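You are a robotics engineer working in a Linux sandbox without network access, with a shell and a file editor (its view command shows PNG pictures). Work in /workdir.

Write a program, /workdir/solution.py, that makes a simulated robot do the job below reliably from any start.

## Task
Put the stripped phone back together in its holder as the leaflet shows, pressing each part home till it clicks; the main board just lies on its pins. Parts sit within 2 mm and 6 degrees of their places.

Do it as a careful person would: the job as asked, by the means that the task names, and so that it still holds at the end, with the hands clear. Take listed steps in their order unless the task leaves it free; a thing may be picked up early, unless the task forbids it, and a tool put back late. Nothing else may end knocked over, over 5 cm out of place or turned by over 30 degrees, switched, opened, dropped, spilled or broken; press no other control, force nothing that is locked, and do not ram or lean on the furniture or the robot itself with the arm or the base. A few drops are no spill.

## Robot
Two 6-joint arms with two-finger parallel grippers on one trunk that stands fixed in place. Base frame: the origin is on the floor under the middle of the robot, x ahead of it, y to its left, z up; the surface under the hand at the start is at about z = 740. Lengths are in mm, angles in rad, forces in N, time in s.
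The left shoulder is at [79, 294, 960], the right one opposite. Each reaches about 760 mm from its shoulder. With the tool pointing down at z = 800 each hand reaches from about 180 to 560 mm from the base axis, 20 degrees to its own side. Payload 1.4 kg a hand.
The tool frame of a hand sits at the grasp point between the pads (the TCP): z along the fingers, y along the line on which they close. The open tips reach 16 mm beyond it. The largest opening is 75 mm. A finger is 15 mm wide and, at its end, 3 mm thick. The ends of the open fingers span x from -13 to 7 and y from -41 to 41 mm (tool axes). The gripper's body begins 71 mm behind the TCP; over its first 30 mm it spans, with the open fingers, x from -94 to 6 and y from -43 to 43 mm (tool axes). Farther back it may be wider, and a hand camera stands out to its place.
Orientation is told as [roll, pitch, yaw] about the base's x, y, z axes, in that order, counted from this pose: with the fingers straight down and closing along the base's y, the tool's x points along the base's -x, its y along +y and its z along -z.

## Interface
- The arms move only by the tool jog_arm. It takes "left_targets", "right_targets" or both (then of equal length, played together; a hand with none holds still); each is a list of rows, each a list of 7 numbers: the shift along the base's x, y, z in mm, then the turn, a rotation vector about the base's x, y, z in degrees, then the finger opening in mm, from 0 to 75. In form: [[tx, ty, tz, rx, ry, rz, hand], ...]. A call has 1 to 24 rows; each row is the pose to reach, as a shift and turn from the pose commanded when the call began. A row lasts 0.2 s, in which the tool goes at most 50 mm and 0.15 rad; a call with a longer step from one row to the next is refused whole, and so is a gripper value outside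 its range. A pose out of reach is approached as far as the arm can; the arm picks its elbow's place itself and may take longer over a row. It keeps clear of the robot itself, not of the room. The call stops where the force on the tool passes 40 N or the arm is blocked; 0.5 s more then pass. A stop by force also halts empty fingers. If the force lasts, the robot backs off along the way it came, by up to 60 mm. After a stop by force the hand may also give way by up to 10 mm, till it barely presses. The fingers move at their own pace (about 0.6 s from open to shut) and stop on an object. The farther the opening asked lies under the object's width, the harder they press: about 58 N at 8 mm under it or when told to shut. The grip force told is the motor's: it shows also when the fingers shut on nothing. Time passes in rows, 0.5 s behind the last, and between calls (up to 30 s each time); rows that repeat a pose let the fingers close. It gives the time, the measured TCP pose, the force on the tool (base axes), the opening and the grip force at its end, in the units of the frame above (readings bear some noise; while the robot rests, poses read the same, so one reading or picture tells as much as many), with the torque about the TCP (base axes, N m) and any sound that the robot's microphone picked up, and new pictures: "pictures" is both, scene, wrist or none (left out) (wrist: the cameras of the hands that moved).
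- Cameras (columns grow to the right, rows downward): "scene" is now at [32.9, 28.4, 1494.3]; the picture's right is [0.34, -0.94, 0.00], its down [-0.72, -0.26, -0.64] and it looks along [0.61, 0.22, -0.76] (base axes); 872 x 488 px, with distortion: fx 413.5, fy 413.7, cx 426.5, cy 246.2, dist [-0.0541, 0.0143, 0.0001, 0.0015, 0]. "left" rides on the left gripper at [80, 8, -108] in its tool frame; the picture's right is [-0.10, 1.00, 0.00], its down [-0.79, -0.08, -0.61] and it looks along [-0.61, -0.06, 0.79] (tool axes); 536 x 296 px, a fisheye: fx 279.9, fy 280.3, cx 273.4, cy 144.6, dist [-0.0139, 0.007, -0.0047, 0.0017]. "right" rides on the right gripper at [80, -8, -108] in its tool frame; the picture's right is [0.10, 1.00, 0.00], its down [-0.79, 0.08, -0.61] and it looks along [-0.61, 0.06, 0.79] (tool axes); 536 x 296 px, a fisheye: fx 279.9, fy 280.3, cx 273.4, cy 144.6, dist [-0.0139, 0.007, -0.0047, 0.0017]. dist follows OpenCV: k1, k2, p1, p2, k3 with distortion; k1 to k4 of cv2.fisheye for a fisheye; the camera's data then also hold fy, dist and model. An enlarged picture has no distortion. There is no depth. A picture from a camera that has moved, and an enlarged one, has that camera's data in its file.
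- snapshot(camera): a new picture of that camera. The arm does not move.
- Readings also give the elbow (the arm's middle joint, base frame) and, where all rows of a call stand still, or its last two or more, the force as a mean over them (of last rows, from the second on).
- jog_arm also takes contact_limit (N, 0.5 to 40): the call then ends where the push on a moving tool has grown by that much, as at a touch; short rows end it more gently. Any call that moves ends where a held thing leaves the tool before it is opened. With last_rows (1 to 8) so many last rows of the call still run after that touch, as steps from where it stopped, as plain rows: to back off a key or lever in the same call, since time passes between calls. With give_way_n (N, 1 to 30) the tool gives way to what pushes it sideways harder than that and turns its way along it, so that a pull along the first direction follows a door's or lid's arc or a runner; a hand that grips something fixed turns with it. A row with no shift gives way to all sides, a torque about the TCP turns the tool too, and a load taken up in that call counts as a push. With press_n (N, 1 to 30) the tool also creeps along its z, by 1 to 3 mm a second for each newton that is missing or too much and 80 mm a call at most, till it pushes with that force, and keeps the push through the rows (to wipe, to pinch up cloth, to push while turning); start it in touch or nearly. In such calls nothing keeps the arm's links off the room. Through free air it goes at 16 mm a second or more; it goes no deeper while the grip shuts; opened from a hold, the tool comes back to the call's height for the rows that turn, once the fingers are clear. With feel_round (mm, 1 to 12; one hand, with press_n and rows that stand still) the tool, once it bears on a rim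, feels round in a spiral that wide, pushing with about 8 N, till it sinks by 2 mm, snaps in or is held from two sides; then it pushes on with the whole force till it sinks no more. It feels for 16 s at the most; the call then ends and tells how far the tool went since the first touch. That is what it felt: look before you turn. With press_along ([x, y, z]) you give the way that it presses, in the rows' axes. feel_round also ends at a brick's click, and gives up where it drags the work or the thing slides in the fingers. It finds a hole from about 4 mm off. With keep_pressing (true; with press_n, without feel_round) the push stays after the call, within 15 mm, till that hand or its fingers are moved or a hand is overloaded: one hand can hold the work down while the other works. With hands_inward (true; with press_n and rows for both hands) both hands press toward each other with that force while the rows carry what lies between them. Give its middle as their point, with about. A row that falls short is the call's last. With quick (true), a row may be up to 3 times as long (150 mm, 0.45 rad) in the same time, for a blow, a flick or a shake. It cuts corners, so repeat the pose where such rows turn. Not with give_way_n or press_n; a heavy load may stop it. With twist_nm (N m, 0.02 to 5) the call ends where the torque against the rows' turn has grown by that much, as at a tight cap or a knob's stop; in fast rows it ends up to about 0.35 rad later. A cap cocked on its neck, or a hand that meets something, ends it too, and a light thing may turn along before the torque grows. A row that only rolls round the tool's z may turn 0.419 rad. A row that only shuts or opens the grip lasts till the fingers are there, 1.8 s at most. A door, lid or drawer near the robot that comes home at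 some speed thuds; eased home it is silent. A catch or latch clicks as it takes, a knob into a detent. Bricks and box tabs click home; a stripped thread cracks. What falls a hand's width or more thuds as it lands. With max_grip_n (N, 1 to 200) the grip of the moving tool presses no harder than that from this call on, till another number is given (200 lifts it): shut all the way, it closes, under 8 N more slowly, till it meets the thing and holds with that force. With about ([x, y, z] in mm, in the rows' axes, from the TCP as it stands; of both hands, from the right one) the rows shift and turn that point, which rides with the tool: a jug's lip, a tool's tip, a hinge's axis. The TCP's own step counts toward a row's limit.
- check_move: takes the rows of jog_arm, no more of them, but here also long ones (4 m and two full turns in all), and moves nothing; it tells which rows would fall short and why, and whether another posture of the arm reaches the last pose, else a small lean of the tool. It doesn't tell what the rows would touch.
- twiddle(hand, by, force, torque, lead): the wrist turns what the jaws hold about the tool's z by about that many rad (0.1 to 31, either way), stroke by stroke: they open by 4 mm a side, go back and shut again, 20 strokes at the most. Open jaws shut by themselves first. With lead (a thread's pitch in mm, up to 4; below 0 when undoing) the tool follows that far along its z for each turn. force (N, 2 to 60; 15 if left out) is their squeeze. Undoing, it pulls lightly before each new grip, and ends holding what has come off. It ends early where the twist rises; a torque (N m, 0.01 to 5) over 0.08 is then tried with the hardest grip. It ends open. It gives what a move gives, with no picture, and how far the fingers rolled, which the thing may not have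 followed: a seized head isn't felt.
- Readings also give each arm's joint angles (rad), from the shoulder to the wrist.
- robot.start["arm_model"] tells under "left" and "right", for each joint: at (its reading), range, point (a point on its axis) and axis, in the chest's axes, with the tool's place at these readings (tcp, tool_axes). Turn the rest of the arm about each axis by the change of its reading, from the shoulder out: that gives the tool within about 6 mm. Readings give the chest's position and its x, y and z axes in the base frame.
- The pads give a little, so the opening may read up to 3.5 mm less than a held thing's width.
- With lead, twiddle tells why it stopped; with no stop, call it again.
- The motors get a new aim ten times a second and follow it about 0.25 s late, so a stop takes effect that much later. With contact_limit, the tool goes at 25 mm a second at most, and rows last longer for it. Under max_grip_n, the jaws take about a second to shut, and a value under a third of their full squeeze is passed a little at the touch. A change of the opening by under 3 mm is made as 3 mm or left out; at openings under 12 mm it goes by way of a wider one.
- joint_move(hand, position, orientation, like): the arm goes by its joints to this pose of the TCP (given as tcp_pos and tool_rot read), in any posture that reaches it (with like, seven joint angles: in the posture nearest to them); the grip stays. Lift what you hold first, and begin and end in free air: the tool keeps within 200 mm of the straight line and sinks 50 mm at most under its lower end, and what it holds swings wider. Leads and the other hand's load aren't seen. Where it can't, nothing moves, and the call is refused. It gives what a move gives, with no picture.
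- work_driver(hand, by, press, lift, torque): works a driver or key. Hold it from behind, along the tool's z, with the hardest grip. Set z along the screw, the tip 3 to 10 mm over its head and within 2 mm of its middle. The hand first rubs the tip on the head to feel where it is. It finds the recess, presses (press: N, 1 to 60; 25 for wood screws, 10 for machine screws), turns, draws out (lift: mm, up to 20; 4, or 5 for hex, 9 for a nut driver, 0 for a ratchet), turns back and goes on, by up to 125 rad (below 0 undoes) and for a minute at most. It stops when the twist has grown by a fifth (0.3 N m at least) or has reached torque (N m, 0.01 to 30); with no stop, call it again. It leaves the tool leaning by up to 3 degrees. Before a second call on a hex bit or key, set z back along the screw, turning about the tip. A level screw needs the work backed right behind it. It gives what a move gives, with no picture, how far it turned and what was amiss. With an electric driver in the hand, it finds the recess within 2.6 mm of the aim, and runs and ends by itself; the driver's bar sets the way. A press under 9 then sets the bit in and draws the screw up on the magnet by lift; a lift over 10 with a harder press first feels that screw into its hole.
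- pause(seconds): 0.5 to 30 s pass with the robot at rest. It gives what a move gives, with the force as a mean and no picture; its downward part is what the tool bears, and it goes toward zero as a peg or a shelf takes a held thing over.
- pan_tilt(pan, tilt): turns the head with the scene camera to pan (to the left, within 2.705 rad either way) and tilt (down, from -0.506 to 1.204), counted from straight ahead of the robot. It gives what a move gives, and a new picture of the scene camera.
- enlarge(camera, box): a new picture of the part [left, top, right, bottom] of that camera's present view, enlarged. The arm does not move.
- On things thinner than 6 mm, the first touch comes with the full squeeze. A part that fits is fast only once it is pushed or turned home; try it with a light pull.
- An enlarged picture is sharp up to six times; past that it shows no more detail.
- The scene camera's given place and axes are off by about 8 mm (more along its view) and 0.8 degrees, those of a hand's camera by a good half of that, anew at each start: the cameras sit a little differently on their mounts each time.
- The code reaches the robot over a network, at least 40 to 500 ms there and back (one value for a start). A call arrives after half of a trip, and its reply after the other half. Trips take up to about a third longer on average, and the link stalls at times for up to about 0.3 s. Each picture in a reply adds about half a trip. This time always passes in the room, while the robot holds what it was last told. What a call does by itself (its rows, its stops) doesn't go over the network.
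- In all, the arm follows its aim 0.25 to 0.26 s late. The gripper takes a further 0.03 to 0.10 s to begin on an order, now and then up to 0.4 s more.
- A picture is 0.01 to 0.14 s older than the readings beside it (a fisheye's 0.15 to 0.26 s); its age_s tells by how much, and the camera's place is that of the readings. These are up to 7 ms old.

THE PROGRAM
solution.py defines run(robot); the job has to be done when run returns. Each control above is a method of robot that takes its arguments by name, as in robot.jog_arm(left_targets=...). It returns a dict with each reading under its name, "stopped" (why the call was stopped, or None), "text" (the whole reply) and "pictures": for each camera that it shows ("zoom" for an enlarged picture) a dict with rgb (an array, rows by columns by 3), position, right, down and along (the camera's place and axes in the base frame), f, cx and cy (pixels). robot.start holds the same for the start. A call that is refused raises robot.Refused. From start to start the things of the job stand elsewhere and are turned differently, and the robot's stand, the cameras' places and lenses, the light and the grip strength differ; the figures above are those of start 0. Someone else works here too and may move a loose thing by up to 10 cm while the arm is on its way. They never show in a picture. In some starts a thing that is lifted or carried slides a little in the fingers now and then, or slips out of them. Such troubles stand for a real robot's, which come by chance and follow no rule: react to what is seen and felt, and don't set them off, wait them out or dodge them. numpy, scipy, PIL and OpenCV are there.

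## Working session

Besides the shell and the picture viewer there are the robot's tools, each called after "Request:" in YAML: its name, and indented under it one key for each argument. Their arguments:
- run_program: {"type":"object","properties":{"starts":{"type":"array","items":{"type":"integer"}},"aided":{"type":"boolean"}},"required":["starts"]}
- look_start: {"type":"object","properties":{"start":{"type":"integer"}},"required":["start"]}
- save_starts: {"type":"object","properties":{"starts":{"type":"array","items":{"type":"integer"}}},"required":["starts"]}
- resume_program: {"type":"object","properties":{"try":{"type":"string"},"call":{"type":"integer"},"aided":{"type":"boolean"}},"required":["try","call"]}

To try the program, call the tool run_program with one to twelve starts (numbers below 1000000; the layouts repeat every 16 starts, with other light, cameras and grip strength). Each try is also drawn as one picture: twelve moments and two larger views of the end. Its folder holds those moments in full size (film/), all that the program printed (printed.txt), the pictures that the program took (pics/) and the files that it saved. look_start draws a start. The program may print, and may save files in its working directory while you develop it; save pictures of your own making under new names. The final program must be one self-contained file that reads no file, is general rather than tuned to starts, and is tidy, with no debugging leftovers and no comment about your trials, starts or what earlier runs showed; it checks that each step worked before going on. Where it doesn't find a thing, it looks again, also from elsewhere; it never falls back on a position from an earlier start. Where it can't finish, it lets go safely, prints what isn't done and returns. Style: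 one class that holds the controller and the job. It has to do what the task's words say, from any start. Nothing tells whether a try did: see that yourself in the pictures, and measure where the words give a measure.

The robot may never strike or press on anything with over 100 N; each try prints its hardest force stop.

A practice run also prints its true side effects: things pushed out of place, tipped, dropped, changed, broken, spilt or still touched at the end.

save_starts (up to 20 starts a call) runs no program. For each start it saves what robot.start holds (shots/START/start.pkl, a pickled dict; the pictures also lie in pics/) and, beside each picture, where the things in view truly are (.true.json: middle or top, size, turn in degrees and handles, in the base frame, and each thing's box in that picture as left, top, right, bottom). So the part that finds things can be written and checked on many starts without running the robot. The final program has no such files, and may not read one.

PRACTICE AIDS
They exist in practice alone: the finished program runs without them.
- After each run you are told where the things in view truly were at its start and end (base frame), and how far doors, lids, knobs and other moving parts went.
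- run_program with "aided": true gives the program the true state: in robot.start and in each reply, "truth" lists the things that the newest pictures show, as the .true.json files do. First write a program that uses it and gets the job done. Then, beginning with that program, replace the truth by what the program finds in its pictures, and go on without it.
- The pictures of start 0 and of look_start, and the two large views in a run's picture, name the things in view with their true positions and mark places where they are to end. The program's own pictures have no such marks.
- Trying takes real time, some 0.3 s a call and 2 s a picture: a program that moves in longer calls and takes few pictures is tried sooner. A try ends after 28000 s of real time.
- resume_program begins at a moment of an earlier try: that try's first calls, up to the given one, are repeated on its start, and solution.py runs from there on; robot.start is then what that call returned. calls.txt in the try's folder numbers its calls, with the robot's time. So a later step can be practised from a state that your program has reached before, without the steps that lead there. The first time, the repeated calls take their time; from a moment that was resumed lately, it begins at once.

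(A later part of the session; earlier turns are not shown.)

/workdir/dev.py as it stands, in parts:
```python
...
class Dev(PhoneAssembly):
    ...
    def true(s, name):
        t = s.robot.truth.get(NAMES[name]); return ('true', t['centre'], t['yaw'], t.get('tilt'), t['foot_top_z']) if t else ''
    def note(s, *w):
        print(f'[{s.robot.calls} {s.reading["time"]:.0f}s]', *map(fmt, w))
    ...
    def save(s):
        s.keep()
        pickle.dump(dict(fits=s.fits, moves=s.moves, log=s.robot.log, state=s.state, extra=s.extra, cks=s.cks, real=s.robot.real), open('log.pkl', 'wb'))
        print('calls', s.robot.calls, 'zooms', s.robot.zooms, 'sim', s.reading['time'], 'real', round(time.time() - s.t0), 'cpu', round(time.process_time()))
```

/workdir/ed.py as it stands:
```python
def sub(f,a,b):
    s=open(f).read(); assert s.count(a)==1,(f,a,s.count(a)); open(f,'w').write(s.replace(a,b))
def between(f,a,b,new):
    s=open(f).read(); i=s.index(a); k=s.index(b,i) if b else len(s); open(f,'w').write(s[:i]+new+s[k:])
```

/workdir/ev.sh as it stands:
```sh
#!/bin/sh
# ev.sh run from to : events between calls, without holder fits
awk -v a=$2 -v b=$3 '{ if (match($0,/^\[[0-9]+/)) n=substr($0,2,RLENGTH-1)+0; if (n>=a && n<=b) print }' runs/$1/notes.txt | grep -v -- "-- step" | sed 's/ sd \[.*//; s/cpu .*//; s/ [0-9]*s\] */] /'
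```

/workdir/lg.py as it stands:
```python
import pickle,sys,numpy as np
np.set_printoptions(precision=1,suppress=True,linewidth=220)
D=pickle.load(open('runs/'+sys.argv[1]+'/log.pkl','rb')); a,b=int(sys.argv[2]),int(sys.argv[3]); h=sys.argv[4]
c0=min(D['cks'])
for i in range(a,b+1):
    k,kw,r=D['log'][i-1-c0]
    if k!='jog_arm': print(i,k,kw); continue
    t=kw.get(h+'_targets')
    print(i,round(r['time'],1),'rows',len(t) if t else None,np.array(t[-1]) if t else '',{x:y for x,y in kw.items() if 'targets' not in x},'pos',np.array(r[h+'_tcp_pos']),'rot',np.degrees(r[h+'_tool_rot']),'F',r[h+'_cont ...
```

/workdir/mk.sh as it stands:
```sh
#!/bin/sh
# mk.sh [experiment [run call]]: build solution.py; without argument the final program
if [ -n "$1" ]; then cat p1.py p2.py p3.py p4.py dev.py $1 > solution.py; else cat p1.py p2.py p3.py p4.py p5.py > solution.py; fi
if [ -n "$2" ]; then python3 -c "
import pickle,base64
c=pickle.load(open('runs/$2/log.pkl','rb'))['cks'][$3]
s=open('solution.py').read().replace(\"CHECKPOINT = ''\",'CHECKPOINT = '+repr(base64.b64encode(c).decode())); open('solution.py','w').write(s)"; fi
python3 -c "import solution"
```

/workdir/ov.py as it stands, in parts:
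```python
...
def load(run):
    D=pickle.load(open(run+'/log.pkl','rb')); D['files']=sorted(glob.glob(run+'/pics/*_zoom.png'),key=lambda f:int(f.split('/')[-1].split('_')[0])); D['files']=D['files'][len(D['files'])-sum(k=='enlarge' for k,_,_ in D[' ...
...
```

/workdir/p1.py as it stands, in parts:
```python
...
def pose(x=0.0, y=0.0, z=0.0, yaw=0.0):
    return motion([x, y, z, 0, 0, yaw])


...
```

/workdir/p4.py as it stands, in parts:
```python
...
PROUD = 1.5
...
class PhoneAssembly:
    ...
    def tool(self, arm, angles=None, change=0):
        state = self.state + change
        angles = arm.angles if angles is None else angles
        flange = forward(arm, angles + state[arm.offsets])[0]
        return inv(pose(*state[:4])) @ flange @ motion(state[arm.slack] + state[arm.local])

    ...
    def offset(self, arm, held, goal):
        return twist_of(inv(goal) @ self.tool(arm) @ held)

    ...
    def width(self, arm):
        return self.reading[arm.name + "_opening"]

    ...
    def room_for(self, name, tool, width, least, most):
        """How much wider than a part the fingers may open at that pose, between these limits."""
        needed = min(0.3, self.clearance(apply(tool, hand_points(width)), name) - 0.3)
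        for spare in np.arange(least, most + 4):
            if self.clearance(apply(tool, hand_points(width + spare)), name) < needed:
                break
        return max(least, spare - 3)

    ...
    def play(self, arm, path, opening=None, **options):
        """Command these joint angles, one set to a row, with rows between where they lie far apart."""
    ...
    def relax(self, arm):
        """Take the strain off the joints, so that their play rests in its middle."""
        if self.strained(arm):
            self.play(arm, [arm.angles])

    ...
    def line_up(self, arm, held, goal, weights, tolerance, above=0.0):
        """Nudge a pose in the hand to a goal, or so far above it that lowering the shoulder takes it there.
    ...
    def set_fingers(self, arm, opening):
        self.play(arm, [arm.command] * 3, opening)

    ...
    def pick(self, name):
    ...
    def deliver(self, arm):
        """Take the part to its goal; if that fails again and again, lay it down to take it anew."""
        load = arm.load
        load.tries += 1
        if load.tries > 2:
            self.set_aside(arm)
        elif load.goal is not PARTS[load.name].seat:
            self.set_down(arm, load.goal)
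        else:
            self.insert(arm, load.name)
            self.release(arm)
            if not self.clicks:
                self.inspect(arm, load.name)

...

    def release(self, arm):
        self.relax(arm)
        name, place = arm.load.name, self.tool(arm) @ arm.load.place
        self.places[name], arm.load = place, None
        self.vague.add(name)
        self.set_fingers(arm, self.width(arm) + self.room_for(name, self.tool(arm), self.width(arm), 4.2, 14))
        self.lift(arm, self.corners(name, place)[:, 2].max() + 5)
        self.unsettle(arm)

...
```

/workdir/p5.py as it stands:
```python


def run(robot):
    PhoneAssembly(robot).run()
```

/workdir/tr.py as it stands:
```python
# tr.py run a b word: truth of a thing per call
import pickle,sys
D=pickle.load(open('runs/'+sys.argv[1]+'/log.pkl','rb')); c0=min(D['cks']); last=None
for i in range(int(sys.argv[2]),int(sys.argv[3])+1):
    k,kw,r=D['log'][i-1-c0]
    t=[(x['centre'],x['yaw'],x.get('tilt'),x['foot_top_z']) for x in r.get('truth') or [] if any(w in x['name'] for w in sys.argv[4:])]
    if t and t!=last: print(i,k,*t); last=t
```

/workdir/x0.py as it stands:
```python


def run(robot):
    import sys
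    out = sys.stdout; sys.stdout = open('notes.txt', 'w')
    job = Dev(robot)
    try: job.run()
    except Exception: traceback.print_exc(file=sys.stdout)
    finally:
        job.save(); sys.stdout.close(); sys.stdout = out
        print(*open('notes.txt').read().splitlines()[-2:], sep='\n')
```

```bash
cd /workdir && ./ev.sh 036_start76 327 470; python3 tr.py 036_start76 336 425 shield
```

```text
[327] fit#77 H 0.88 591 [-0.5 0.9 0.8 0.0 0.1 -0.0]
[327] fit#78 main board 0.89 115 [-0.6 -0.2 -0.8 -0.8 -0.1 -0.7]
[327] INSPECTED [0.0 0.1 0.2 -0.8 -0.1 -0.6] (0.32 0.44) (true [558.0, -25.0, 781.0] -90.00 0 [779.0, 783.0])
[327] PLAN shield left 0 34 0.80 from [-104.4 6.0 -22.5 -0.0 -0.0 30.0] to [0.0 28.0 4.0 0.0 0.0 0.0] 
[330] fit#79 shield 0.97 148 [-3.6 0.6 0.0 0.4 0.2 2.2]
[334] lined 4 [5.3 1.5 12.3 1.3 -1.1 -0.6]
[338] lined 4 [-0.3 0.6 -0.4 -0.0 0.1 -0.6]
[341] gripped [(30.0, 0.9), (29.2, 18.8)] [-0.0 0.4 -0.3 0.0 0.0 -0.7]
[344] fit#80 H 0.83 615 [0.5 0.4 0.4 0.1 0.1 -0.1]
[344] fit#81 shield WIDE 0.77 82 [-0.5 -1.6 2.1 0.3 10.2 -1.6]
[347] fit#82 shield WIDE 0.43 132 [-1.0 -0.3 -0.7 27.5 10.0 -2.7]
With the shield: it is not clear how it sits in the fingers.
[350] fit#83 H 0.80 694 [0.1 0.0 0.2 0.0 0.0 -0.1]
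[350] fit#84 shield WIDE 0.47 90 [-1.1 -8.6 -1.6 -10.5 8.6 -1.6]
[353] fit#85 shield WIDE 0.53 114 [-0.7 -0.5 -1.2 -14.6 9.6 0.3]
With the shield: it is not clear how it sits in the fingers.
[356] lined 2 [2.5 2.9 5.6 0.9 -0.1 0.2]
[357] down [1.6 -0.0 -2.7 0.2 0.2 0.1] [-9.6, 4.4, 6.1]
[360] PLAN shield left 0 34 2.14 from [-98.2 40.9 -30.5 0.0 0.0 0.1] to [0.0 28.0 4.0 0.0 0.0 0.0] 
[363] fit#86 shield 0.98 56 [-0.7 -0.6 -1.2 0.4 0.1 0.4]
[363] fit#87 shield 0.98 56 [-0.7 0.6 -1.2 0.4 0.1 0.4]
[363] fit#88 shield 0.35 94 [2.1 0.8 0.7 0.4 -1.8 -0.6]
[363] fit#89 shield 0.31 36 [-2.6 -0.9 -0.5 -2.8 5.7 4.7]
[363] fit#90 shield 0.98 56 [-0.0 0.0 -0.0 0.0 0.0 0.0]
[365] lined 2 [1.5 6.5 20.4 1.9 -0.5 0.0]
[369] lined 4 [1.1 2.7 4.9 1.1 0.3 0.3]
[370] down [-0.4 0.2 -2.7 0.5 0.6 0.3] [-6.8, 3.4, 6.4]
[374] gripped [(30.0, 0.1), (29.2, 18.6)] [0.5 1.3 -0.6 0.6 0.4 0.3]
[377] fit#91 H 0.75 647 [-2.0 0.5 -0.5 -0.1 0.2 0.1]
[377] fit#92 shield 0.91 87 [-0.1 -1.0 -1.1 0.6 -0.1 -0.3]
[377] seen [2.4 -0.9 16.9 1.0 -1.2 -0.6] (true [556.0, -27.0, 798.0] -91.00 1 [796.0, 800.0])
[384] lined 7 [-0.2 -0.7 1.8 1.6 -0.1 -0.2]
[385] fit#93 H 0.82 557 [1.9 -0.1 0.7 0.2 -0.0 -0.3]
[385] fit#94 shield 0.94 81 [-0.2 -0.5 -1.3 1.0 -0.1 -0.3]
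[385] seen [-2.3 -0.0 2.8 1.9 -0.1 -0.0] (true [558.0, -23.0, 786.0] -90.00 1 [784.0, 788.0])
[388] lined 3 [0.8 0.7 3.7 2.4 -1.1 -0.4]
[389] down [0.1 1.2 -1.8 2.1 -0.2 -0.2] [-4.2, 3.5, 7.1]
[391] fit#95 H 0.74 550 [0.5 -0.1 -0.0 -0.0 -0.1 -0.1]
[391] fit#96 shield 0.95 56 [-0.2 -0.6 -1.0 -0.9 0.2 -0.0]
[391] seen [0.6 1.3 0.8 0.3 0.1 0.0] (true [559.0, -26.0, 784.0] -90.00 0 [782.0, 786.0])
[395] fit#97 H 0.82 672 [0.0 -0.1 0.5 0.0 0.1 0.1]
[395] fit#98 shield 0.70 63 [-0.1 -0.8 0.4 1.3 4.7 -2.7]
[395] INSPECTED [0.6 0.4 1.5 1.3 4.7 -2.7] (1.12 2.93) (true [558.0, -25.0, 785.0] -101.00 0 [783.0, 787.0])
[402] lined 6 [0.9 1.5 7.0 1.7 0.2 0.1]
[403] down [-0.2 -0.1 -0.8 1.2 0.6 0.0] [-4.4, 2.8, 5.9]
[404] force [-2.39, 0.76, 18.33] [1, 133, 48, 79, -39, -3]
[405] force [-3.77, 1.89, 22.19] [-1, 160, 61, 105, -53, -5]
[406] STOPPED stopped in row 5 (left hand): the arm was blocked (hand on something outside); the commanded pose is now the measured one [13.3, 4.7]
With the shield: the left arm was stopped.
[410] PLAN shield right 90 38 0.89 from [0.6 28.4 5.5 1.3 4.7 -2.7] to [0.0 28.0 4.0 0.0 0.0 0.0] 
[415] fit#99 shield 0.89 64 [-1.3 -0.9 0.6 -1.8 -4.5 -7.5]
[415] fit#100 shield 0.67 39 [-5.4 2.1 -5.0 -6.1 -12.2 -1.7]
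[415] fit#101 shield 0.55 40 [-4.3 1.1 -1.9 -6.4 -7.5 -6.2]
[415] fit#102 shield 0.72 60 [1.6 5.2 -1.5 1.2 -0.9 -6.9]
[415] fit#103 shield 0.89 64 [-0.4 -0.0 -0.2 0.1 0.1 -0.3]
[420] lined 5 [0.8 3.2 13.6 0.8 -0.7 1.5]
[424] lined 4 [0.2 -0.6 -0.1 -0.3 -0.9 -0.3]
[427] gripped [(17.9, 1.7), (17.2, 18.6)] [0.1 -0.2 0.2 -0.3 -0.9 -0.3]
[430] fit#104 H 0.80 469 [0.3 0.7 -0.0 -0.1 0.3 0.1]
[430] fit#105 shield 0.88 67 [-0.2 -0.1 -0.3 -0.7 0.8 -0.3]
[430] seen [-1.5 2.4 14.0 0.4 0.8 -0.8] (true [561.0, -24.0, 797.0] -91.00 1 [795.0, 799.0])
[437] lined 7 [-1.2 1.4 6.4 0.3 -0.0 0.1]
[438] fit#106 H 0.80 415 [-1.3 -0.8 0.1 0.0 0.1 0.2]
[438] fit#107 shield 0.88 65 [-0.3 -0.0 0.4 -1.0 3.4 0.0]
[438] seen [0.1 2.1 8.9 -0.1 2.5 0.3] (true [561.0, -26.0, 792.0] -90.00 0 [789.0, 794.0])
[444] lined 6 [-0.3 1.6 5.2 0.5 1.6 0.9]
[445] down [-0.7 0.1 -0.2 -0.2 1.7 1.0] [-2.6, -0.7, 4.0]
[447] fit#108 H 0.72 381 [0.1 0.1 -0.5 -0.0 0.2 0.0]
[447] fit#109 shield 0.91 65 [-0.1 -0.0 -0.3 -0.7 1.6 -0.1]
[447] seen [-0.7 0.4 1.1 0.3 -0.3 0.8] (true [559.0, -24.0, 784.0] -89.00 0 [782.0, 786.0])
[452] fit#110 H 0.75 432 [0.5 0.7 0.3 -0.0 -0.1 -0.0]
[452] fit#111 shield 0.95 84 [-0.1 0.0 0.1 0.1 0.4 -0.2]
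[452] INSPECTED [-0.4 0.4 1.3 0.1 0.4 0.6] (0.57 1.43) (true [559.0, -25.0, 784.0] -89.00 0 [782.0, 786.0])
[464] lined 11 [-1.3 2.5 10.7 2.5 2.2 1.6]
[465] down [-0.7 -1.1 -1.9 1.1 1.8 1.6] [-10.7, -4.9, 4.1]
[466] HEARD snap
[466] force [2.81, 0.09, 18.96] [1, 127, 47, 49, 86, 5]
[468] PLAN battery right 0 18 0.43 from [184.8 28.8 -22.5 -0.0 0.0 -15.0] to [0.0 -13.0 0.0 0.0 0.0 0.0] 
336 jog_arm ([535.0, 80.0, 756.0], -58.0, 0, [754.0, 758.0])
340 jog_arm ([535.0, 81.0, 759.0], -58.0, 11, [754.0, 764.0])
341 jog_arm ([534.0, 81.0, 759.0], -58.0, 11, [754.0, 764.0])
342 jog_arm ([559.0, -23.0, 798.0], -89.0, 10, [793.0, 803.0])
343 jog_arm ([560.0, -23.0, 799.0], -89.0, 10, [794.0, 803.0])
345 jog_arm ([560.0, -24.0, 804.0], -89.0, 10, [799.0, 809.0])
346 jog_arm ([560.0, -24.0, 804.0], -89.0, 10, [799.0, 808.0])
348 jog_arm ([562.0, -25.0, 803.0], -89.0, 10, [799.0, 808.0])
351 jog_arm ([564.0, -26.0, 809.0], -89.0, 10, [805.0, 814.0])
354 jog_arm ([573.0, 70.0, 767.0], -89.0, 10, [762.0, 772.0])
355 jog_arm ([572.0, 70.0, 757.0], -89.0, 11, [752.0, 762.0])
357 jog_arm ([570.0, 71.0, 751.0], -90.0, 11, [746.0, 755.0])
359 jog_arm ([570.0, 72.0, 748.0], -90.0, 0, [746.0, 750.0])
375 jog_arm ([557.0, -27.0, 800.0], -91.0, 1, [797.0, 802.0])
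376 jog_arm ([556.0, -27.0, 799.0], -91.0, 1, [797.0, 801.0])
377 enlarge ([556.0, -27.0, 798.0], -91.0, 1, [796.0, 800.0])
378 jog_arm ([559.0, -27.0, 797.0], -91.0, 2, [794.0, 799.0])
379 jog_arm ([561.0, -28.0, 797.0], -91.0, 2, [795.0, 800.0])
380 jog_arm ([562.0, -29.0, 800.0], -91.0, 2, [797.0, 802.0])
381 jog_arm ([558.0, -26.0, 787.0], -91.0, 0, [785.0, 789.0])
382 jog_arm ([559.0, -24.0, 793.0], -90.0, 1, [791.0, 795.0])
383 jog_arm ([558.0, -23.0, 787.0], -90.0, 1, [785.0, 789.0])
384 jog_arm ([558.0, -23.0, 786.0], -90.0, 1, [784.0, 788.0])
386 jog_arm ([558.0, -25.0, 792.0], -91.0, 2, [789.0, 794.0])
387 jog_arm ([559.0, -26.0, 789.0], -91.0, 2, [787.0, 792.0])
389 jog_arm ([559.0, -26.0, 784.0], -90.0, 0, [782.0, 786.0])
393 jog_arm ([558.0, -25.0, 785.0], -101.0, 0, [783.0, 787.0])
```

```bash
cd /workdir && for b in 033 036; do for r in runs/${b}_*; do echo $r $(grep -m1 "PLAN earpiece" $r/notes.txt | cut -d' ' -f5-7) $(grep -m1 gripped $r/notes.txt | sed 's/.*)\]//') $(awk '/  down/{f=1} f&&/ earpiece [01]/{print; exit}' $r/notes.txt | sed 's/.*earpiece//; s/sd.*//') $(awk '/  down/{f=1} f&&/seen/{print; exit}' $r/notes.txt | sed 's/.*seen//'); done; done; cut -c1-170 runs/034*/notes.txt | grep ===== | sed 's/^[^=]*=====//' | sort | head -60
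```

```text
runs/033_start68 right 0 30 [0.9 -0.1 1.3 0.4 0.7 0.0] 0.98 103 [0.1 0.5 0.7 0.6 -0.3 0.1] [0.1 -0.4 1.6 0.6 -1.1 -1.2] (true [584.0, -38.0, 781.0] -91.00 1 [778.0, 784.0])
runs/033_start69 right 0 30 [1.2 -0.4 1.2 0.3 1.5 0.2] 0.94 102 [0.2 0.1 0.4 -0.1 -1.5 0.4] [-0.1 0.2 1.4 -0.2 -1.5 -1.3] (true [584.0, -38.0, 781.0] -91.00 2 [778.0, 785.0])
runs/033_start70 right 0 30 [0.1 -0.2 1.1 1.0 0.5 0.1] 0.96 99 [0.1 0.1 0.2 -0.6 -0.6 0.0] [0.1 -0.0 1.4 0.5 -1.1 -0.8] (true [584.0, -38.0, 781.0] -91.00 1 [778.0, 784.0])
runs/033_start71 right 0 30 [-0.3 -1.9 0.4 -0.4 0.7 0.4] 0.98 99 [0.2 0.2 0.0 0.5 -0.4 -0.2] [0.1 -0.5 1.8 1.1 -1.8 0.7] (true [584.0, -38.0, 781.0] -89.00 2 [778.0, 785.0])
runs/033_start76 right 0 30 [1.1 0.9 -0.9 -0.7 0.2 0.2] 0.68 99 [0.1 0.1 -0.1 0.5 -0.7 -0.0] [0.4 -0.5 2.1 0.3 -0.9 -2.0] (true [584.0, -38.0, 782.0] -92.00 1 [779.0, 785.0])
runs/033_start77 right 0 30 [1.0 -1.2 -0.3 -0.0 0.8 0.2] 0.66 97 [0.0 0.1 0.2 0.5 -0.1 -0.1] [0.0 0.1 1.9 1.0 -1.1 -0.8] (true [584.0, -38.0, 782.0] -91.00 1 [778.0, 785.0])
runs/033_start78 right 0 22 [-0.6 -0.5 1.0 0.7 0.8 0.2] 0.87 84 [0.2 0.3 0.4 0.3 -1.5 0.0] [0.0 0.1 1.4 0.6 -2.2 0.7] (true [584.0, -88.0, 781.0] -90.00 2 [778.0, 785.0])
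runs/033_start79 right 0 30 [-1.3 0.6 -0.6 0.3 -1.1 0.3] 0.91 101 [-0.1 0.2 0.2 0.3 1.2 -0.5] [-0.1 -0.1 2.3 1.0 -0.0 -0.9] (true [584.0, -38.0, 782.0] -91.00 1 [779.0, 785.0])
runs/036_start68 right 0 30 [0.4 -1.2 0.9 0.1 0.9 -0.2] 0.98 100 [0.2 0.4 0.7 0.2 -1.7 0.1] [0.2 -0.1 1.6 0.5 -2.8 -0.0] (true [584.0, -38.0, 781.0] -90.00 3 [778.0, 785.0])
runs/036_start69 right 0 30 [-0.9 0.4 -0.7 0.7 -0.4 0.1] 0.92 116 [0.2 0.3 0.7 0.2 -3.4 0.4] [0.1 0.4 2.6 0.4 -3.3 -0.1] (true [584.0, -38.0, 782.0] -90.00 4 [779.0, 786.0])
runs/036_start70 right 0 30 [0.5 -0.6 -0.7 0.4 0.9 0.3] 0.95 98 [0.0 0.0 -0.0 0.2 -0.7 -0.1] [0.2 -0.1 1.9 0.6 -1.9 0.3] (true [584.0, -38.0, 782.0] -90.00 2 [778.0, 785.0])
runs/036_start71 right 0 30 [0.8 0.9 -1.0 0.2 -1.6 -0.1] 0.95 116 [0.0 0.4 0.2 0.6 0.8 0.0] [0.3 -0.1 2.7 1.5 -0.8 1.0] (true [584.0, -38.0, 782.0] -88.00 1 [779.0, 785.0])
runs/036_start74 right 0 26 [0.2 0.5 -0.3 0.9 0.5 0.1] 0.93 98 [0.0 0.1 0.3 -0.6 0.3 -0.1] [-0.1 -0.0 1.8 0.2 0.2 0.2] (true [584.0, -38.0, 781.0] -90.00 1 [778.0, 784.0])
runs/036_start76 right 0 30 [-1.7 1.3 -1.2 0.0 0.4 0.6] 0.84 110 [0.2 0.2 0.0 0.4 -1.4 0.4] [0.2 -0.3 2.4 0.3 -1.4 -0.1] (true [584.0, -38.0, 782.0] -90.00 1 [779.0, 785.0])
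runs/036_start77 right 0 30 [-0.7 0.4 0.3 0.3 0.4 1.2] 0.65 98 [0.0 -0.1 -0.1 0.2 -0.3 0.1] [0.1 0.5 1.2 0.9 -0.8 -0.8] (true [584.0, -38.0, 781.0] -90.00 1 [778.0, 784.0])
runs/036_start78 right 0 22 [-0.9 -0.2 -0.4 1.5 0.8 0.3] 0.84 88 [0.0 0.5 0.6 0.6 0.5 0.2] [0.1 -0.5 2.4 -0.0 -1.2 1.5] (true [583.0, -88.0, 782.0] -88.00 1 [779.0, 785.0])cut: 'runs/034*/notes.txt': No such file or directory
```

```bash
cd /workdir && cut -c1-170 runs/035*/notes.txt | grep ===== | sed 's/^[^=]*=====//' | sort | head -60; python3 gs.py 027 030 033 shield
```

```text
 A -1.00 -1 [-0.3 0.4 -0.6 -5.0 -3.4 -0.7] [(31.4, 0.1, 0, 758.0), (29.1, 14.8, 8, 762.0), (29.1, 21.4, 8, 762.0)]
 A -1.00 -1 [-0.4 0.3 -0.8 -5.3 -3.4 -0.7] [(31.4, 0.0, 0, 758.0), (29.3, 15.0, 8, 762.0), (29.1, 21.6, 8, 762.0)]
 A -1.00 0 [-0.9 0.5 0.8 -3.8 -2.6 -0.4] [(31.7, 0.0, 0, 758.0), (29.6, 10.9, 0, 759.0), (29.3, 20.3, 0, 759.0)]
 A -1.00 0 [-1.6 0.0 0.1 -4.1 -2.6 -0.6] [(31.4, 0.1, 0, 758.0), (29.4, 14.6, 2, 759.0), (29.3, 21.5, 2, 759.0)]
 A 0 -1 [-0.0 -0.2 -0.6 -5.0 -3.3 -0.8] [(32.0, 0.0, 0, 758.0), (29.4, 16.2, 5, 761.0), (29.3, 21.5, 5, 761.0)]
 A 0 -1 [-0.2 0.3 -0.8 -5.8 -3.9 0.0] [(31.4, 0.1, 0, 758.0), (29.4, 14.5, 1, 759.0), (29.3, 21.7, 1, 759.0)]
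 A 0 0 [-0.1 0.0 0.5 -4.0 -2.5 -1.0] [(31.4, 0.2, 0, 758.0), (29.4, 16.3, 3, 760.0), (29.3, 21.5, 3, 760.0)]
 A 0 0 [-0.5 0.3 -0.0 -4.7 -2.9 -1.2] [(31.2, 0.0, 0, 758.0), (29.3, 14.4, 5, 761.0), (29.1, 21.7, 5, 761.0)]
 A 1.00 -1 [0.5 -0.3 -0.9 -5.1 -3.8 -0.1] [(31.4, 0.1, 0, 758.0), (29.4, 16.0, 4, 760.0), (29.3, 21.3, 4, 760.0)]
 A 1.00 -1 [1.1 -0.7 -0.6 -5.5 -4.1 0.3] [(31.4, 0.0, 0, 758.0), (29.4, 16.3, 3, 760.0), (29.3, 22.3, 3, 760.0)]
 A 1.00 0 [0.6 0.0 0.5 -4.0 -3.0 -0.4] [(31.8, 0.1, 0, 758.0), (29.4, 16.6, 7, 762.0), (29.3, 21.7, 7, 762.0)]
 A 1.00 0 [0.9 -0.2 0.5 -4.2 -3.3 -0.1] [(31.2, 0.0, 0, 758.0), (29.1, 14.9, 2, 759.0), (29.1, 21.2, 2, 759.0)]
 B -1.00 -1 [-0.9 0.2 -0.8 -5.3 -3.1 -1.5] [(29.8, 7.8, 2, 759.0), (29.4, 20.7, 2, 759.0)]
 B -1.00 -1 [-1.1 0.4 -0.7 -4.9 -3.0 -1.2] [(29.6, 4.9, 8, 762.0), (29.1, 19.1, 8, 762.0)]
 B -1.00 0 [-0.6 -0.8 0.2 -4.3 -2.6 -1.2] [(29.8, 7.7, 2, 759.0), (29.3, 20.2, 2, 759.0)]
 B -1.00 0 [-1.4 -0.4 0.0 -4.2 -2.5 -0.6] [(29.8, 4.8, 0, 758.0), (29.3, 19.3, 0, 758.0)]
 B 0 -1 [-0.3 0.1 -0.6 -5.0 -3.3 -0.8] [(29.8, 7.3, 0, 758.0), (29.3, 20.3, 0, 758.0)]
 B 0 -1 [-0.3 0.5 -0.8 -5.8 -3.9 0.1] [(29.8, 4.7, 0, 758.0), (29.3, 19.9, 0, 758.0)]
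 B 0 0 [-0.0 -0.2 0.5 -4.0 -2.5 -1.1] [(29.9, 3.3, 0, 758.0), (29.3, 19.0, 0, 758.0)]
 B 0 0 [-0.4 0.3 -0.0 -4.7 -2.9 -1.2] [(30.2, 0.0, 0, 758.0), (29.4, 17.8, 0, 758.0)]
 B 1.00 -1 [0.4 -0.7 -0.3 -4.9 -3.5 -0.1] [(29.8, 3.8, 2, 759.0), (29.1, 18.6, 2, 760.0)]
 B 1.00 -1 [0.5 -0.3 -0.9 -5.1 -3.8 -0.1] [(29.8, 8.1, 1, 759.0), (29.3, 20.4, 1, 759.0)]
 B 1.00 0 [1.1 -0.5 0.4 -4.2 -3.2 -0.2] [(30.2, 0.1, 0, 758.0), (29.3, 21.6, 0, 758.0)]
 C -1.00 -1 [-0.9 0.2 -0.8 -5.3 -3.0 -1.4] [(30.6, 0.0, 0, 758.0), (29.3, 21.6, 0, 758.0)]
 C -1.00 -1 [-1.0 0.9 -0.4 -4.9 -3.0 -1.2] [(30.7, 0.1, 0, 758.0), (29.3, 20.9, 0, 758.0)]
 C -1.00 0 [-0.6 -0.8 0.1 -4.3 -2.6 -1.2] [(30.4, 0.0, 0, 758.0), (29.3, 21.7, 0, 758.0)]
 C -1.00 0 [-1.7 0.0 0.0 -4.2 -2.6 -0.5] [(30.4, 0.0, 0, 758.0), (29.3, 21.7, 1, 760.0)]
 C 0 -1 [-0.3 0.1 -0.7 -5.0 -3.3 -0.8] [(30.4, 0.0, 0, 758.0), (29.3, 21.2, 0, 758.0)]
 C 0 -1 [-0.3 0.4 -0.8 -5.8 -3.9 0.0] [(30.2, 0.0, 0, 758.0), (29.3, 21.3, 0, 758.0)]
 C 0 0 [-0.0 -0.2 0.5 -3.9 -2.5 -1.1] [(30.4, 0.0, 0, 758.0), (29.3, 21.3, 0, 758.0)]
 C 0 0 [-0.4 0.3 -0.0 -4.7 -2.9 -1.2] [(29.4, 50.7, 1, 759.0), (29.3, 23.8, 1, 759.0)]
 C 1.00 -1 [0.5 -0.3 -0.9 -5.1 -3.8 -0.1] [(30.2, 0.0, 0, 758.0), (29.3, 21.4, 0, 758.0)]
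 D -1.00 -1 [-0.9 0.2 -0.8 -5.3 -3.1 -1.5] [(29.8, 5.2, 0, 758.0), (29.3, 19.5, 0, 758.0), (29.3, 19.3, 0, 758.0)]
 D -1.00 -1 [-1.1 0.7 -0.7 -4.9 -3.0 -1.2] [(30.2, 0.1, 0, 758.0), (29.3, 22.1, 1, 760.0), (29.3, 20.9, 1, 760.0)]
 D -1.00 0 [-0.6 -0.8 0.1 -4.3 -2.6 -1.2] [(30.2, 0.0, 0, 758.0), (29.3, 20.7, 0, 758.0), (29.3, 20.3, 0, 758.0)]
 D -1.00 0 [-1.7 0.1 0.0 -4.2 -2.5 -0.6] [(30.2, 0.1, 0, 758.0), (29.3, 20.2, 0, 758.0), (29.3, 19.9, 0, 758.0)]
 D 0 -1 [-0.2 0.5 -0.8 -5.8 -3.9 0.1] [(30.2, 0.0, 0, 758.0), (29.3, 20.4, 0, 758.0), (29.3, 20.6, 0, 758.0)]
 D 0 -1 [-0.3 0.1 -0.7 -5.0 -3.3 -0.8] [(30.2, 0.1, 0, 758.0), (29.3, 20.1, 0, 758.0), (29.3, 20.1, 0, 758.0)]
 D 0 0 [-0.5 0.3 0.0 -4.7 -2.9 -1.1] [(30.4, 0.0, 0, 758.0), (29.1, 19.8, 3, 760.0), (29.1, 20.4, 3, 760.0)]
 D 0 0 [0.1 -0.4 0.5 -3.9 -2.5 -1.1] [(29.8, 5.7, 0, 758.0), (29.3, 19.9, 0, 758.0), (29.3, 19.7, 0, 758.0)]
 D 1.00 -1 [0.5 -0.3 -0.9 -5.1 -3.8 -0.1] [(30.2, 0.1, 0, 758.0), (29.3, 20.6, 0, 758.0), (29.3, 21.0, 0, 758.0)]
 D 1.00 -1 [0.5 0.0 -0.7 -5.5 -4.0 -0.2] [(30.4, 0.0, 0, 758.0), (29.3, 20.3, 2, 759.0), (29.3, 21.2, 2, 759.0)]
 D 1.00 0 [0.6 0.0 0.6 -3.9 -2.9 -0.4] [(30.1, 0.6, 0, 758.0), (29.3, 18.8, 0, 758.0), (29.3, 18.6, 0, 758.0)]
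 D 1.00 0 [1.1 -0.7 0.5 -4.2 -3.2 -0.2] [(30.1, 0.7, 0, 758.0), (29.4, 18.6, 0, 758.0), (29.4, 18.3, 0, 758.0)]
027_start52 294 shield right 0 34 [(29.7, 10.6), (29.4, 17.9)] [-0.6 0.5 -0.3 1.3 -0.2 0.1] 0/756 1/756 1/756 1/795 1/795
027_start53 298 shield left 0 34 [(29.2, 7.0), (29.2, 19.9)] [0.4 -0.6 -0.6 0.1 -0.4 -0.6] 0/756 12/759 12/759 12/802 12/802
027_start53 329 shield left 0 34 [(29.6, 7.0), (29.2, 20.3)] [0.7 -0.3 -0.1 1.2 0.5 1.1] 0/748 1/749 1/749 0/797 0/797
027_start54 352 shield left 0 34 [(29.8, 6.6), (29.4, 21.8)] [0.1 -0.9 0.1 -4.0 -1.8 -0.6] 0/756 0/756 0/756 5/797 5/797
027_start55 294 shield left 0 34 [(29.6, 10.2), (29.2, 17.7)] [0.3 -0.6 -0.4 -1.3 -1.0 -0.8] 0/756 4/757 4/757 5/799 5/799
027_start55 343 shield right 90 42 [(17.6, 7.7), (17.2, 20.5)] [0.4 -0.8 -0.0 -4.7 2.0 2.0] 0/785 1/786 1/786 2/799 2/799
027_start56 274 shield left 0 34 [(29.6, 8.8), (29.2, 18.0)] [-0.1 0.1 0.2 -0.7 -2.2 0.5] 0/756 1/759 1/759 3/799 3/799
027_start57 410 shield right 0 34 [(29.6, 4.7), (29.2, 17.8)] [1.7 0.6 0.4 0.7 -0.0 -0.1] 0/756 8/759 8/759 7/792 7/792
027_start57 457 shield right 0 30 [(29.6, 6.5), (29.2, 18.9)] [0.4 0.3 0.7 -0.8 1.7 0.4] 0/748 2/749 2/749 4/793 4/792
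027_start58 461 shield right 0 30 [(29.6, 7.6), (29.1, 19.9)] [-1.0 -0.5 -0.8 0.8 -0.7 0.0] 0/756 6/758 6/758 7/795 7/795
027_start58 501 shield right 0 30 [(29.6, 7.0), (29.4, 20.5)] [-1.0 -0.4 0.3 -1.5 2.4 0.6] 0/748 4/750 4/750 3/794 3/794
027_start59 381 shield left 0 34 [(29.6, 9.8), (29.3, 19.4)] [0.8 0.1 0.8 -2.8 -2.4 -1.1] 0/756 3/757 3/757 4/799 4/799
027_start60 321 shield left 0 34 [(29.9, 6.3), (29.4, 18.5)] [-0.4 0.4 -0.3 -2.0 -1.2 -1.2] 0/756 1/757 1/757 2/795 2/795
027_start61 310 shield right 0 30 [(29.7, 6.7), (29.2, 20.4)] [0.6 0.5 0.0 0.4 0.4 -0.3] 0/756 3/757 3/757 3/795 3/796
027_start62 294 shield right 0 30 [(29.3, 8.9), (29.3, 17.6)] [0.6 0.2 0.0 -0.2 0.1 -0.0] 0/756 5/758 5/758 5/797 5/797
027_start63 302 shield left 0 34 [(29.6, 6.9), (29.2, 20.4)] [-0.6 -0.5 -0.6 0.9 -0.7 -0.8] 0/756 11/759 11/759 11/802 11/802
027_start63 418 shield left 0 34 [(35.9, 0.0), (35.9, 0.0)] [4.4 -0.7 16.5 4.6 -4.6 -1.2] 0/748 0/748 0/748 0/748 0/748
027_start63 482 shield left 0 34 [(30.0, 4.4), (29.2, 19.8)] [0.5 1.1 2.2 6.6 -3.3 -2.4] 0/748 2/749 2/749 6/788 6/788
030_start64 419 shield right 0 34 [(29.8, 6.8), (29.3, 20.8)] [-0.4 -0.3 0.2 0.4 0.6 0.3] 0/756 2/757 2/757 2/762 2/757
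030_start64 438 shield right 0 30 [(29.9, 6.3), (29.4, 20.9)] [-0.3 0.4 0.3 0.8 0.1 -0.6] 0/748 1/749 1/749 3/791 3/791
030_start65 421 shield left 0 34 [(29.8, 3.8), (29.4, 18.0)] [0.7 -1.2 0.3 -1.5 -1.2 -0.4] 0/756 5/760 5/760 5/767 5/761
030_start65 440 shield left 0 34 [(29.8, 6.6), (29.4, 18.2)] [0.0 -0.2 -0.8 0.6 0.9 -0.1] 0/748 2/749 2/749 0/801 0/801
033_start68 278 shield right 0 34 [(29.6, 6.8), (29.3, 20.5)] [0.2 0.4 -0.0 1.0 -0.5 -0.2] 0/756 1/757 1/756 1/793 1/793
033_start69 277 shield left 0 34 [(29.8, 3.0), (29.1, 19.7)] [-0.6 -0.3 -0.5 1.2 0.3 -0.8] 0/756 11/759 11/759 10/799 10/799
033_start69 307 shield left 0 34 [(29.8, 6.5), (29.3, 20.3)] [0.7 -0.3 -0.9 0.4 0.6 -0.7] 0/748 0/748 0/748 2/797 2/797
033_start70 315 shield left 0 30 [(29.0, 6.9), (28.7, 21.9)] [0.6 0.3 0.2 1.5 -0.9 -0.5] 0/756 16/760 16/760 16/803 16/803
033_start70 356 shield left 90 10 [(17.8, 5.3), (17.5, 17.4)] [1.8 -3.1 -4.2 0.7 -0.4 0.3] 143/757 143/758 144/758 177/779 178/768
033_start70 379 shield right 0 30 [(29.7, 5.4), (29.4, 17.9)] [0.2 -1.2 0.3 0.4 -0.6 -0.6] 180/748 179/749 179/749 179/794 179/794
033_start70 473 shield right 0 30 [(29.7, 6.8), (29.4, 21.4)] [-1.8 -0.5 -0.6 2.4 -1.5 0.4] 180/785 180/785 180/785 178/794 178/795
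033_start70 543 shield right 0 30 [(29.7, 6.3), (29.4, 21.2)] [0.4 -0.8 -0.6 2.3 -3.9 -0.6] 180/785 180/785 180/785 176/786 176/786
033_start70 606 shield right 0 30 [(29.7, 5.5), (29.4, 18.1)] [-1.3 -0.7 -0.2 2.5 -4.3 -0.6] 180/785 180/786 180/786 175/793 175/793
033_start70 685 shield right 0 30 [(29.7, 7.0), (29.4, 20.8)] [1.5 0.3 0.7 -1.0 2.7 -0.1] 180/785 180/785 180/785 178/798 178/798
033_start70 747 shield right 0 30 [(29.7, 6.8), (29.4, 21.5)] [0.9 0.3 0.5 -0.2 1.1 -0.2] 180/785 180/785 180/785 179/794 179/794
033_start71 308 shield left 0 34 [(29.5, 7.5), (29.3, 17.8)] [-0.4 0.4 -0.4 4.8 0.7 0.4] 0/756 6/758 6/758 5/801 5/801
033_start71 350 shield right 90 42 [(17.8, 6.4), (17.5, 17.6)] [-1.1 2.6 -1.0 -1.6 0.1 2.7] 0/785 2/786 2/786 4/799 4/799
033_start76 331 shield left 0 34 [(29.6, 5.9), (29.2, 17.9)] [-0.1 -0.2 -0.2 1.1 0.4 -0.5] 0/756 7/758 7/758 6/796 6/796
033_start76 383 shield right 0 30 [(48.8, 0.0), (48.8, 0.1)] [-2.4 4.5 17.2 0.9 5.1 1.0] 0/785 0/785 0/785 0/785 0/785
033_start76 395 shield right 90 38 [(17.9, 6.2), (17.6, 17.4)] [-1.5 1.5 -1.5 -1.2 -0.8 -0.2] 0/785 1/786 1/786 1/797 1/797
033_start77 284 shield right 0 34 [(29.6, 6.3), (29.2, 20.6)] [-0.5 1.0 -0.2 1.0 -0.6 -0.0] 0/756 4/757 4/757 5/794 5/794
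033_start78 337 shield right 0 30 [(29.6, 6.4), (29.3, 20.6)] [0.3 0.1 0.6 0.2 0.8 -0.0] 0/756 2/757 2/757 2/797 2/797
033_start79 418 shield left 0 34 [(30.0, 6.2), (29.2, 19.9)] [-0.6 -1.0 -0.6 0.7 -0.6 -0.2] 0/756 0/756 0/756 11/797 11/794
033_start79 480 shield right 90 38 [(17.8, 6.1), (17.4, 19.7)] [0.1 0.5 0.6 -2.6 -2.4 -1.1] 0/785 0/786 0/786 4/794 4/794
```

```bash
cd /workdir && python3 - <<'E'
from ed import *
sub('p4.py',"""            self.release(arm)
            if not self.clicks:""","""            self.release(arm, load.goal)
            if not self.clicks:""")
sub('p4.py',"""            self.release(arm)
            self.places[name] = levelled""","""            self.release(arm, place)
            self.places[name] = levelled""")
sub('p4.py',"""    def release(self, arm):
        self.relax(arm)""","""    def release(self, arm, goal):
        self.relax(arm)""")
sub('p4.py',"""        self.set_fingers(arm, self.width(arm) + self.room_for(name, self.tool(arm), self.width(arm), 4.2, 14))
""","""        spare = self.room_for(name, pose(z=PROUD) @ goal @ self.plan.tool, self.width(arm), 4.2, 14)
        self.set_fingers(arm, self.width(arm) + spare)
""")
E
cat > x7.py <<'E'

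SEQ = dict(m0=(33, 30), m4=(33.4, 30.4), m8=(33.8, 30.8), w5=(30.5,))

class X(Dev):
    def trial(s, arm, name, mode, dx, dz):
        plan = s.plan; held = inv(plan.tool) @ plan.frame; goal = s.places[name] @ plan.frame
        s.line_up(arm, held, goal @ pose(x=dx, z=dz), [0.6, 0.5, 0.9, 10, 10, 10], 0.5)
        off = s.offset(arm, held, goal); out = []
        def rec(): t = s.true(name); out.append((s.width(arm), s.reading[arm.name + '_gripper_force'], t[3]))
        for o in SEQ[mode]:
            s.play(arm, [arm.command] * (3 if len(SEQ[mode]) > 1 else 7), o, max_grip_n=22)
        rec()
        s.play(arm, [arm.command] * 3, 0, max_grip_n=22); rec()
        s.note('=====', mode, dx, dz, off, out)
        s.set_fingers(arm, 36); s.set_fingers(arm, 50)
    def close_on(s, arm, name):
        k = 0
        for dz in (0, 0, 0):
            for rep in range(3):
                for mode in SEQ:
                    k += 1
                    try: s.trial(arm, name, mode, (0, 1.5, 0, -1.5, 0)[k % 5], dz)
                    except Trouble as e:
                        print(e); s.set_fingers(arm, 50); s.jolted = False
                    if s.true(name)[1][2] < 753: raise KeyboardInterrupt
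        raise KeyboardInterrupt


def run(robot):
    import sys
    out = sys.stdout; sys.stdout = open('notes.txt', 'w')
    job = X(robot)
    try: job.pick('shield')
    except KeyboardInterrupt: pass
    finally: job.save(); sys.stdout.close(); sys.stdout = out
E
./mk.sh x7.py 036_start76 327 && echo ok
```

```text
ok
```

Request:
resume_program:
  try: "036_start76"
  call: 327
  aided: true

```text
start 76: the program ran to its end; ended at 803 s after 263 calls; force stops 0; side effects: none; picture: runs/037_start76/film.png
truly, at the start (base frame, mm): main board middle [464.0, 155.0, 756.0], turned -80.0 degrees; processor shield middle [535.0, 80.0, 756.0], turned -58.0 degrees; camera unit middle [595.0, 80.0, 758.0], turned -108.0 degrees; earpiece unit middle [600.0, -130.0, 757.0], turned -78.0 degrees; charging port unit middle [540.0, -133.0, 757.0], turned -160.0 degrees; loudspeaker unit middle [480.0, -130.0, 757.0], turned -65.0 degrees; vibration motor middle [475.0, 80.0, 757.0], turned -90.0 degrees; slim battery middle [560.0, -210.0, 757.0], turned -106.0 degrees; back cover middle [578.0, 165.0, 751.0], turned -90.0 degrees; clamped phone frame middle [530.0, -25.0, 765.0], turned -90.0 degrees; beige job board middle [530.0, -25.0, 748.0], turned -90.0 degrees
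truly, at the end (base frame, mm): main board middle [558.0, -25.0, 781.0], turned -90.0 degrees; processor shield middle [535.0, 78.0, 756.0], turned -58.0 degrees; camera unit middle [581.0, -10.0, 781.0], turned -90.0 degrees; earpiece unit middle [584.0, -38.0, 780.0], turned -89.0 degrees; charging port unit middle [478.0, -25.0, 780.0], turned -90.0 degrees; loudspeaker unit middle [479.0, -42.0, 780.0], turned -90.0 degrees; vibration motor middle [478.0, -8.0, 780.0], turned -90.0 degrees; slim battery middle [560.0, -210.0, 757.0], turned -106.0 degrees; back cover middle [578.0, 165.0, 751.0], turned -90.0 degrees; clamped phone frame middle [530.0, -25.0, 765.0], turned -90.0 degrees; beige job board middle [530.0, -25.0, 748.0], turned -90.0 degrees; rugged phone leaflet middle [796.0, -77.0, 873.0], turned -82.0 degrees
```

```bash
cd /workdir && cut -c1-170 runs/037*/notes.txt | grep ===== | sed 's/^[^=]*=====//' | sort -s -k1,1; python3 lg.py 036_start76 336 342 left
```

```text
 m0 1.50 0 [0.6 0.3 0.1 -1.1 -1.3 0.6] [(30.0, 0.1, 0), (29.2, 19.9, 0)]
 m0 0 0 [-0.4 0.7 0.0 -0.8 -0.7 -0.1] [(30.4, 0.1, 0), (29.2, 19.0, 1)]
 m0 0 0 [0.1 -0.5 0.1 -0.9 -0.6 -0.2] [(30.0, 2.5, 5), (29.2, 19.1, 5)]
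 m0 -1.50 0 [-1.9 -0.5 0.2 -0.4 0.4 -0.7] [(29.6, 4.4, 1), (29.2, 19.4, 1)]
 m0 0 0 [0.1 0.5 -0.4 -0.0 -0.3 -0.8] [(30.4, 0.0, 0), (29.2, 19.5, 1)]
 m0 1.50 0 [1.2 -0.5 -0.1 0.5 -0.6 0.4] [(30.4, 0.1, 0), (29.2, 19.2, 3)]
 m0 0 0 [0.5 -0.5 0.3 0.7 -0.5 0.7] [(29.6, 4.4, 2), (29.2, 19.3, 2)]
 m0 0 0 [-0.7 -0.5 0.1 0.6 0.3 -0.3] [(29.6, 4.0, 0), (29.2, 19.9, 0)]
 m0 -1.50 0 [-1.8 0.5 -0.1 0.9 0.6 -0.8] [(30.4, 0.0, 1), (29.2, 18.6, 1)]
 m4 0 0 [0.2 0.5 -0.2 -1.1 -1.3 0.6] [(30.4, 0.0, 0), (29.2, 18.8, 3)]
 m4 1.50 0 [2.2 -0.9 0.2 -0.8 -1.5 0.9] [(30.4, 0.2, 0), (29.2, 19.8, 1)]
 m4 0 0 [0.1 -0.5 0.0 -0.9 -0.7 -0.3] [(30.4, 0.1, 0), (29.2, 19.7, 2)]
 m4 0 0 [-0.1 -0.4 0.2 -0.4 -0.9 0.9] [(30.4, 0.0, 0), (29.2, 19.4, 3)]
 m4 -1.50 0 [-0.9 -0.9 -0.0 0.6 -0.1 0.3] [(30.4, 0.1, 0), (29.2, 19.2, 0)]
 m4 0 0 [0.7 -0.7 0.4 0.8 -0.1 -0.2] [(30.4, 0.0, 0), (29.2, 18.8, 3)]
 m4 1.50 0 [1.5 -0.1 -0.2 0.2 -0.7 -0.0] [(30.4, 0.1, 0), (29.2, 18.6, 3)]
 m4 0 0 [-0.8 -0.4 -0.0 0.6 0.3 -0.3] [(30.4, 0.1, 0), (29.2, 18.5, 0)]
 m4 0 0 [-0.1 0.2 -0.2 1.0 -0.2 0.5] [(30.0, 1.1, 12), (29.2, 18.3, 12)]
 m8 -1.50 0 [-1.1 0.3 -0.2 -1.0 -0.3 -0.7] [(31.2, 0.1, 0), (29.2, 19.6, 0)]
 m8 0 0 [0.9 0.1 0.2 -0.7 -0.8 -0.1] [(30.4, 0.1, 0), (29.2, 19.4, 3)]
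 m8 1.50 0 [1.8 0.4 -0.3 -1.2 -1.0 -1.0] [(30.4, 0.0, 0), (29.2, 22.3, 0)]
 m8 0 0 [-0.6 -0.6 -0.1 -0.4 -0.8 1.0] [(30.4, 0.1, 0), (29.2, 18.9, 0)]
 m8 0 0 [-0.6 -0.8 0.1 0.6 -0.1 0.3] [(30.4, 0.1, 0), (29.2, 18.9, 2)]
 m8 -1.50 0 [-2.3 -0.1 0.0 0.8 0.5 -0.0] [(30.4, 0.0, 0), (29.2, 18.7, 0)]
 m8 0 0 [1.2 -0.3 0.0 0.3 -0.2 -0.7] [(30.4, 0.0, 0), (29.2, 18.9, 0)]
 m8 1.50 0 [2.3 -0.6 0.2 0.4 -0.3 -1.0] [(30.4, 0.1, 0), (29.2, 18.7, 0)]
 m8 0 0 [0.2 -0.1 -0.3 1.0 -0.2 0.5] [(31.2, 0.1, 0), (29.2, 18.9, 3)]
 w5 0 0 [-0.7 0.7 -0.2 -0.8 -0.7 -0.1] [(30.4, 0.0, 0), (29.2, 19.1, 3)]
 w5 -1.50 0 [-2.2 -1.1 -0.2 -1.1 -0.2 -0.1] [(30.4, 0.0, 1), (29.2, 19.1, 2)]
 w5 0 0 [-0.2 -0.4 0.2 -0.4 0.0 -1.2] [(30.4, 0.0, 0), (29.2, 19.0, 3)]
 w5 1.50 0 [0.8 0.4 -0.5 0.1 -0.7 -0.1] [(30.4, 0.2, 0), (29.2, 19.3, 3)]
 w5 0 0 [-0.6 -0.8 0.1 0.6 -0.1 0.3] [(30.4, 0.1, 0), (29.2, 18.6, 2)]
 w5 0 0 [0.3 -0.4 0.1 0.7 -0.5 0.7] [(30.4, 0.0, 0), (29.2, 19.1, 3)]
 w5 -1.50 0 [-0.8 -0.3 0.1 0.6 0.3 -0.3] [(30.4, 0.0, 0), (29.2, 19.8, 1)]
 w5 0 0 [0.2 -1.0 -0.2 0.5 0.0 -0.4] [(30.4, 0.0, 0), (29.2, 19.4, 2)]
 w5 1.50 0 [2.1 -0.5 -0.0 1.2 -0.3 -0.2] [(30.4, 0.0, 0), (29.2, 18.9, 2)]
336 476.9 rows 2 [ -3.6   2.7 -11.3   1.1   1.2  -0.2  56. ] {'quick': True} pos [534.8  74.7 776. ] rot [ -5.4 -34.1  36.9] F [0.6, 0.9, 0.0] open 56.9 0.2   real 0.9
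337 477.6 rows 1 [ 0.5  1.2 -1.7 -1.   0.6  0.1 56. ] {} pos [534.8  74.9 776.1] rot [ -5.2 -34.4  36.8] F [-0.6, -0.1, -0.3] open 56.9 0.1   real 0.6
338 478.4 rows 1 [ 0.   0.2  0.1  0.3 -0.1  0.  56. ] {} pos [534.8  74.9 776.1] rot [ -5.2 -34.4  36.8] F [0.1, -0.7, 0.0] open 56.9 0.1   real 0.6
339 480.6 rows 3 [ 0.  0.  0.  0. -0.  0. 33.] {'max_grip_n': 22} pos [534.9  75.2 776.1] rot [ -5.2 -34.4  36.8] F [-0.4, 0.1, -0.5] open 33.1 0.1   real 1.5
340 481.7 rows 3 [ 0.  0.  0.  0. -0.  0. 30.] {'max_grip_n': 22} pos [534.7  74.7 776.2] rot [ -5.3 -34.4  36.8] F [0.9, -0.2, 0.7] open 30.0 0.9   real 1.3
341 483.1 rows 3 [ 0.  0.  0.  0. -0.  0.  0.] {'max_grip_n': 22} pos [534.7  74.6 776.2] rot [ -5.3 -34.4  36.8] F [1.3, -0.4, 0.2] open 29.2 18.8   real 2.0
342 485.9 rows 11 [  23.3 -109.3   46.     0.1   -2.3  -31.6    0. ] {} pos [557.4 -30.2 818.6] rot [ -6.2 -36.2   6.3] F [-8.0, 5.6, -1.3] open 29.2 18.9   real 2.8
```

```bash
cd /workdir && python3 - <<'E'
from ed import *
between('p4.py','    def close_on(self, arm, name):','        if not -2.5 <','''    def close_on(self, arm, name):
        """Halt the fingers just short of the part before they shut: met at speed, it would tip."""
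        for opening in (self.plan.width + 3.8, self.plan.width + 0.8, 0):
            self.play(arm, [arm.command] * 3, opening, max_grip_n=22)
''')
E
./mk.sh x0.py
```

```text
(no output)
```

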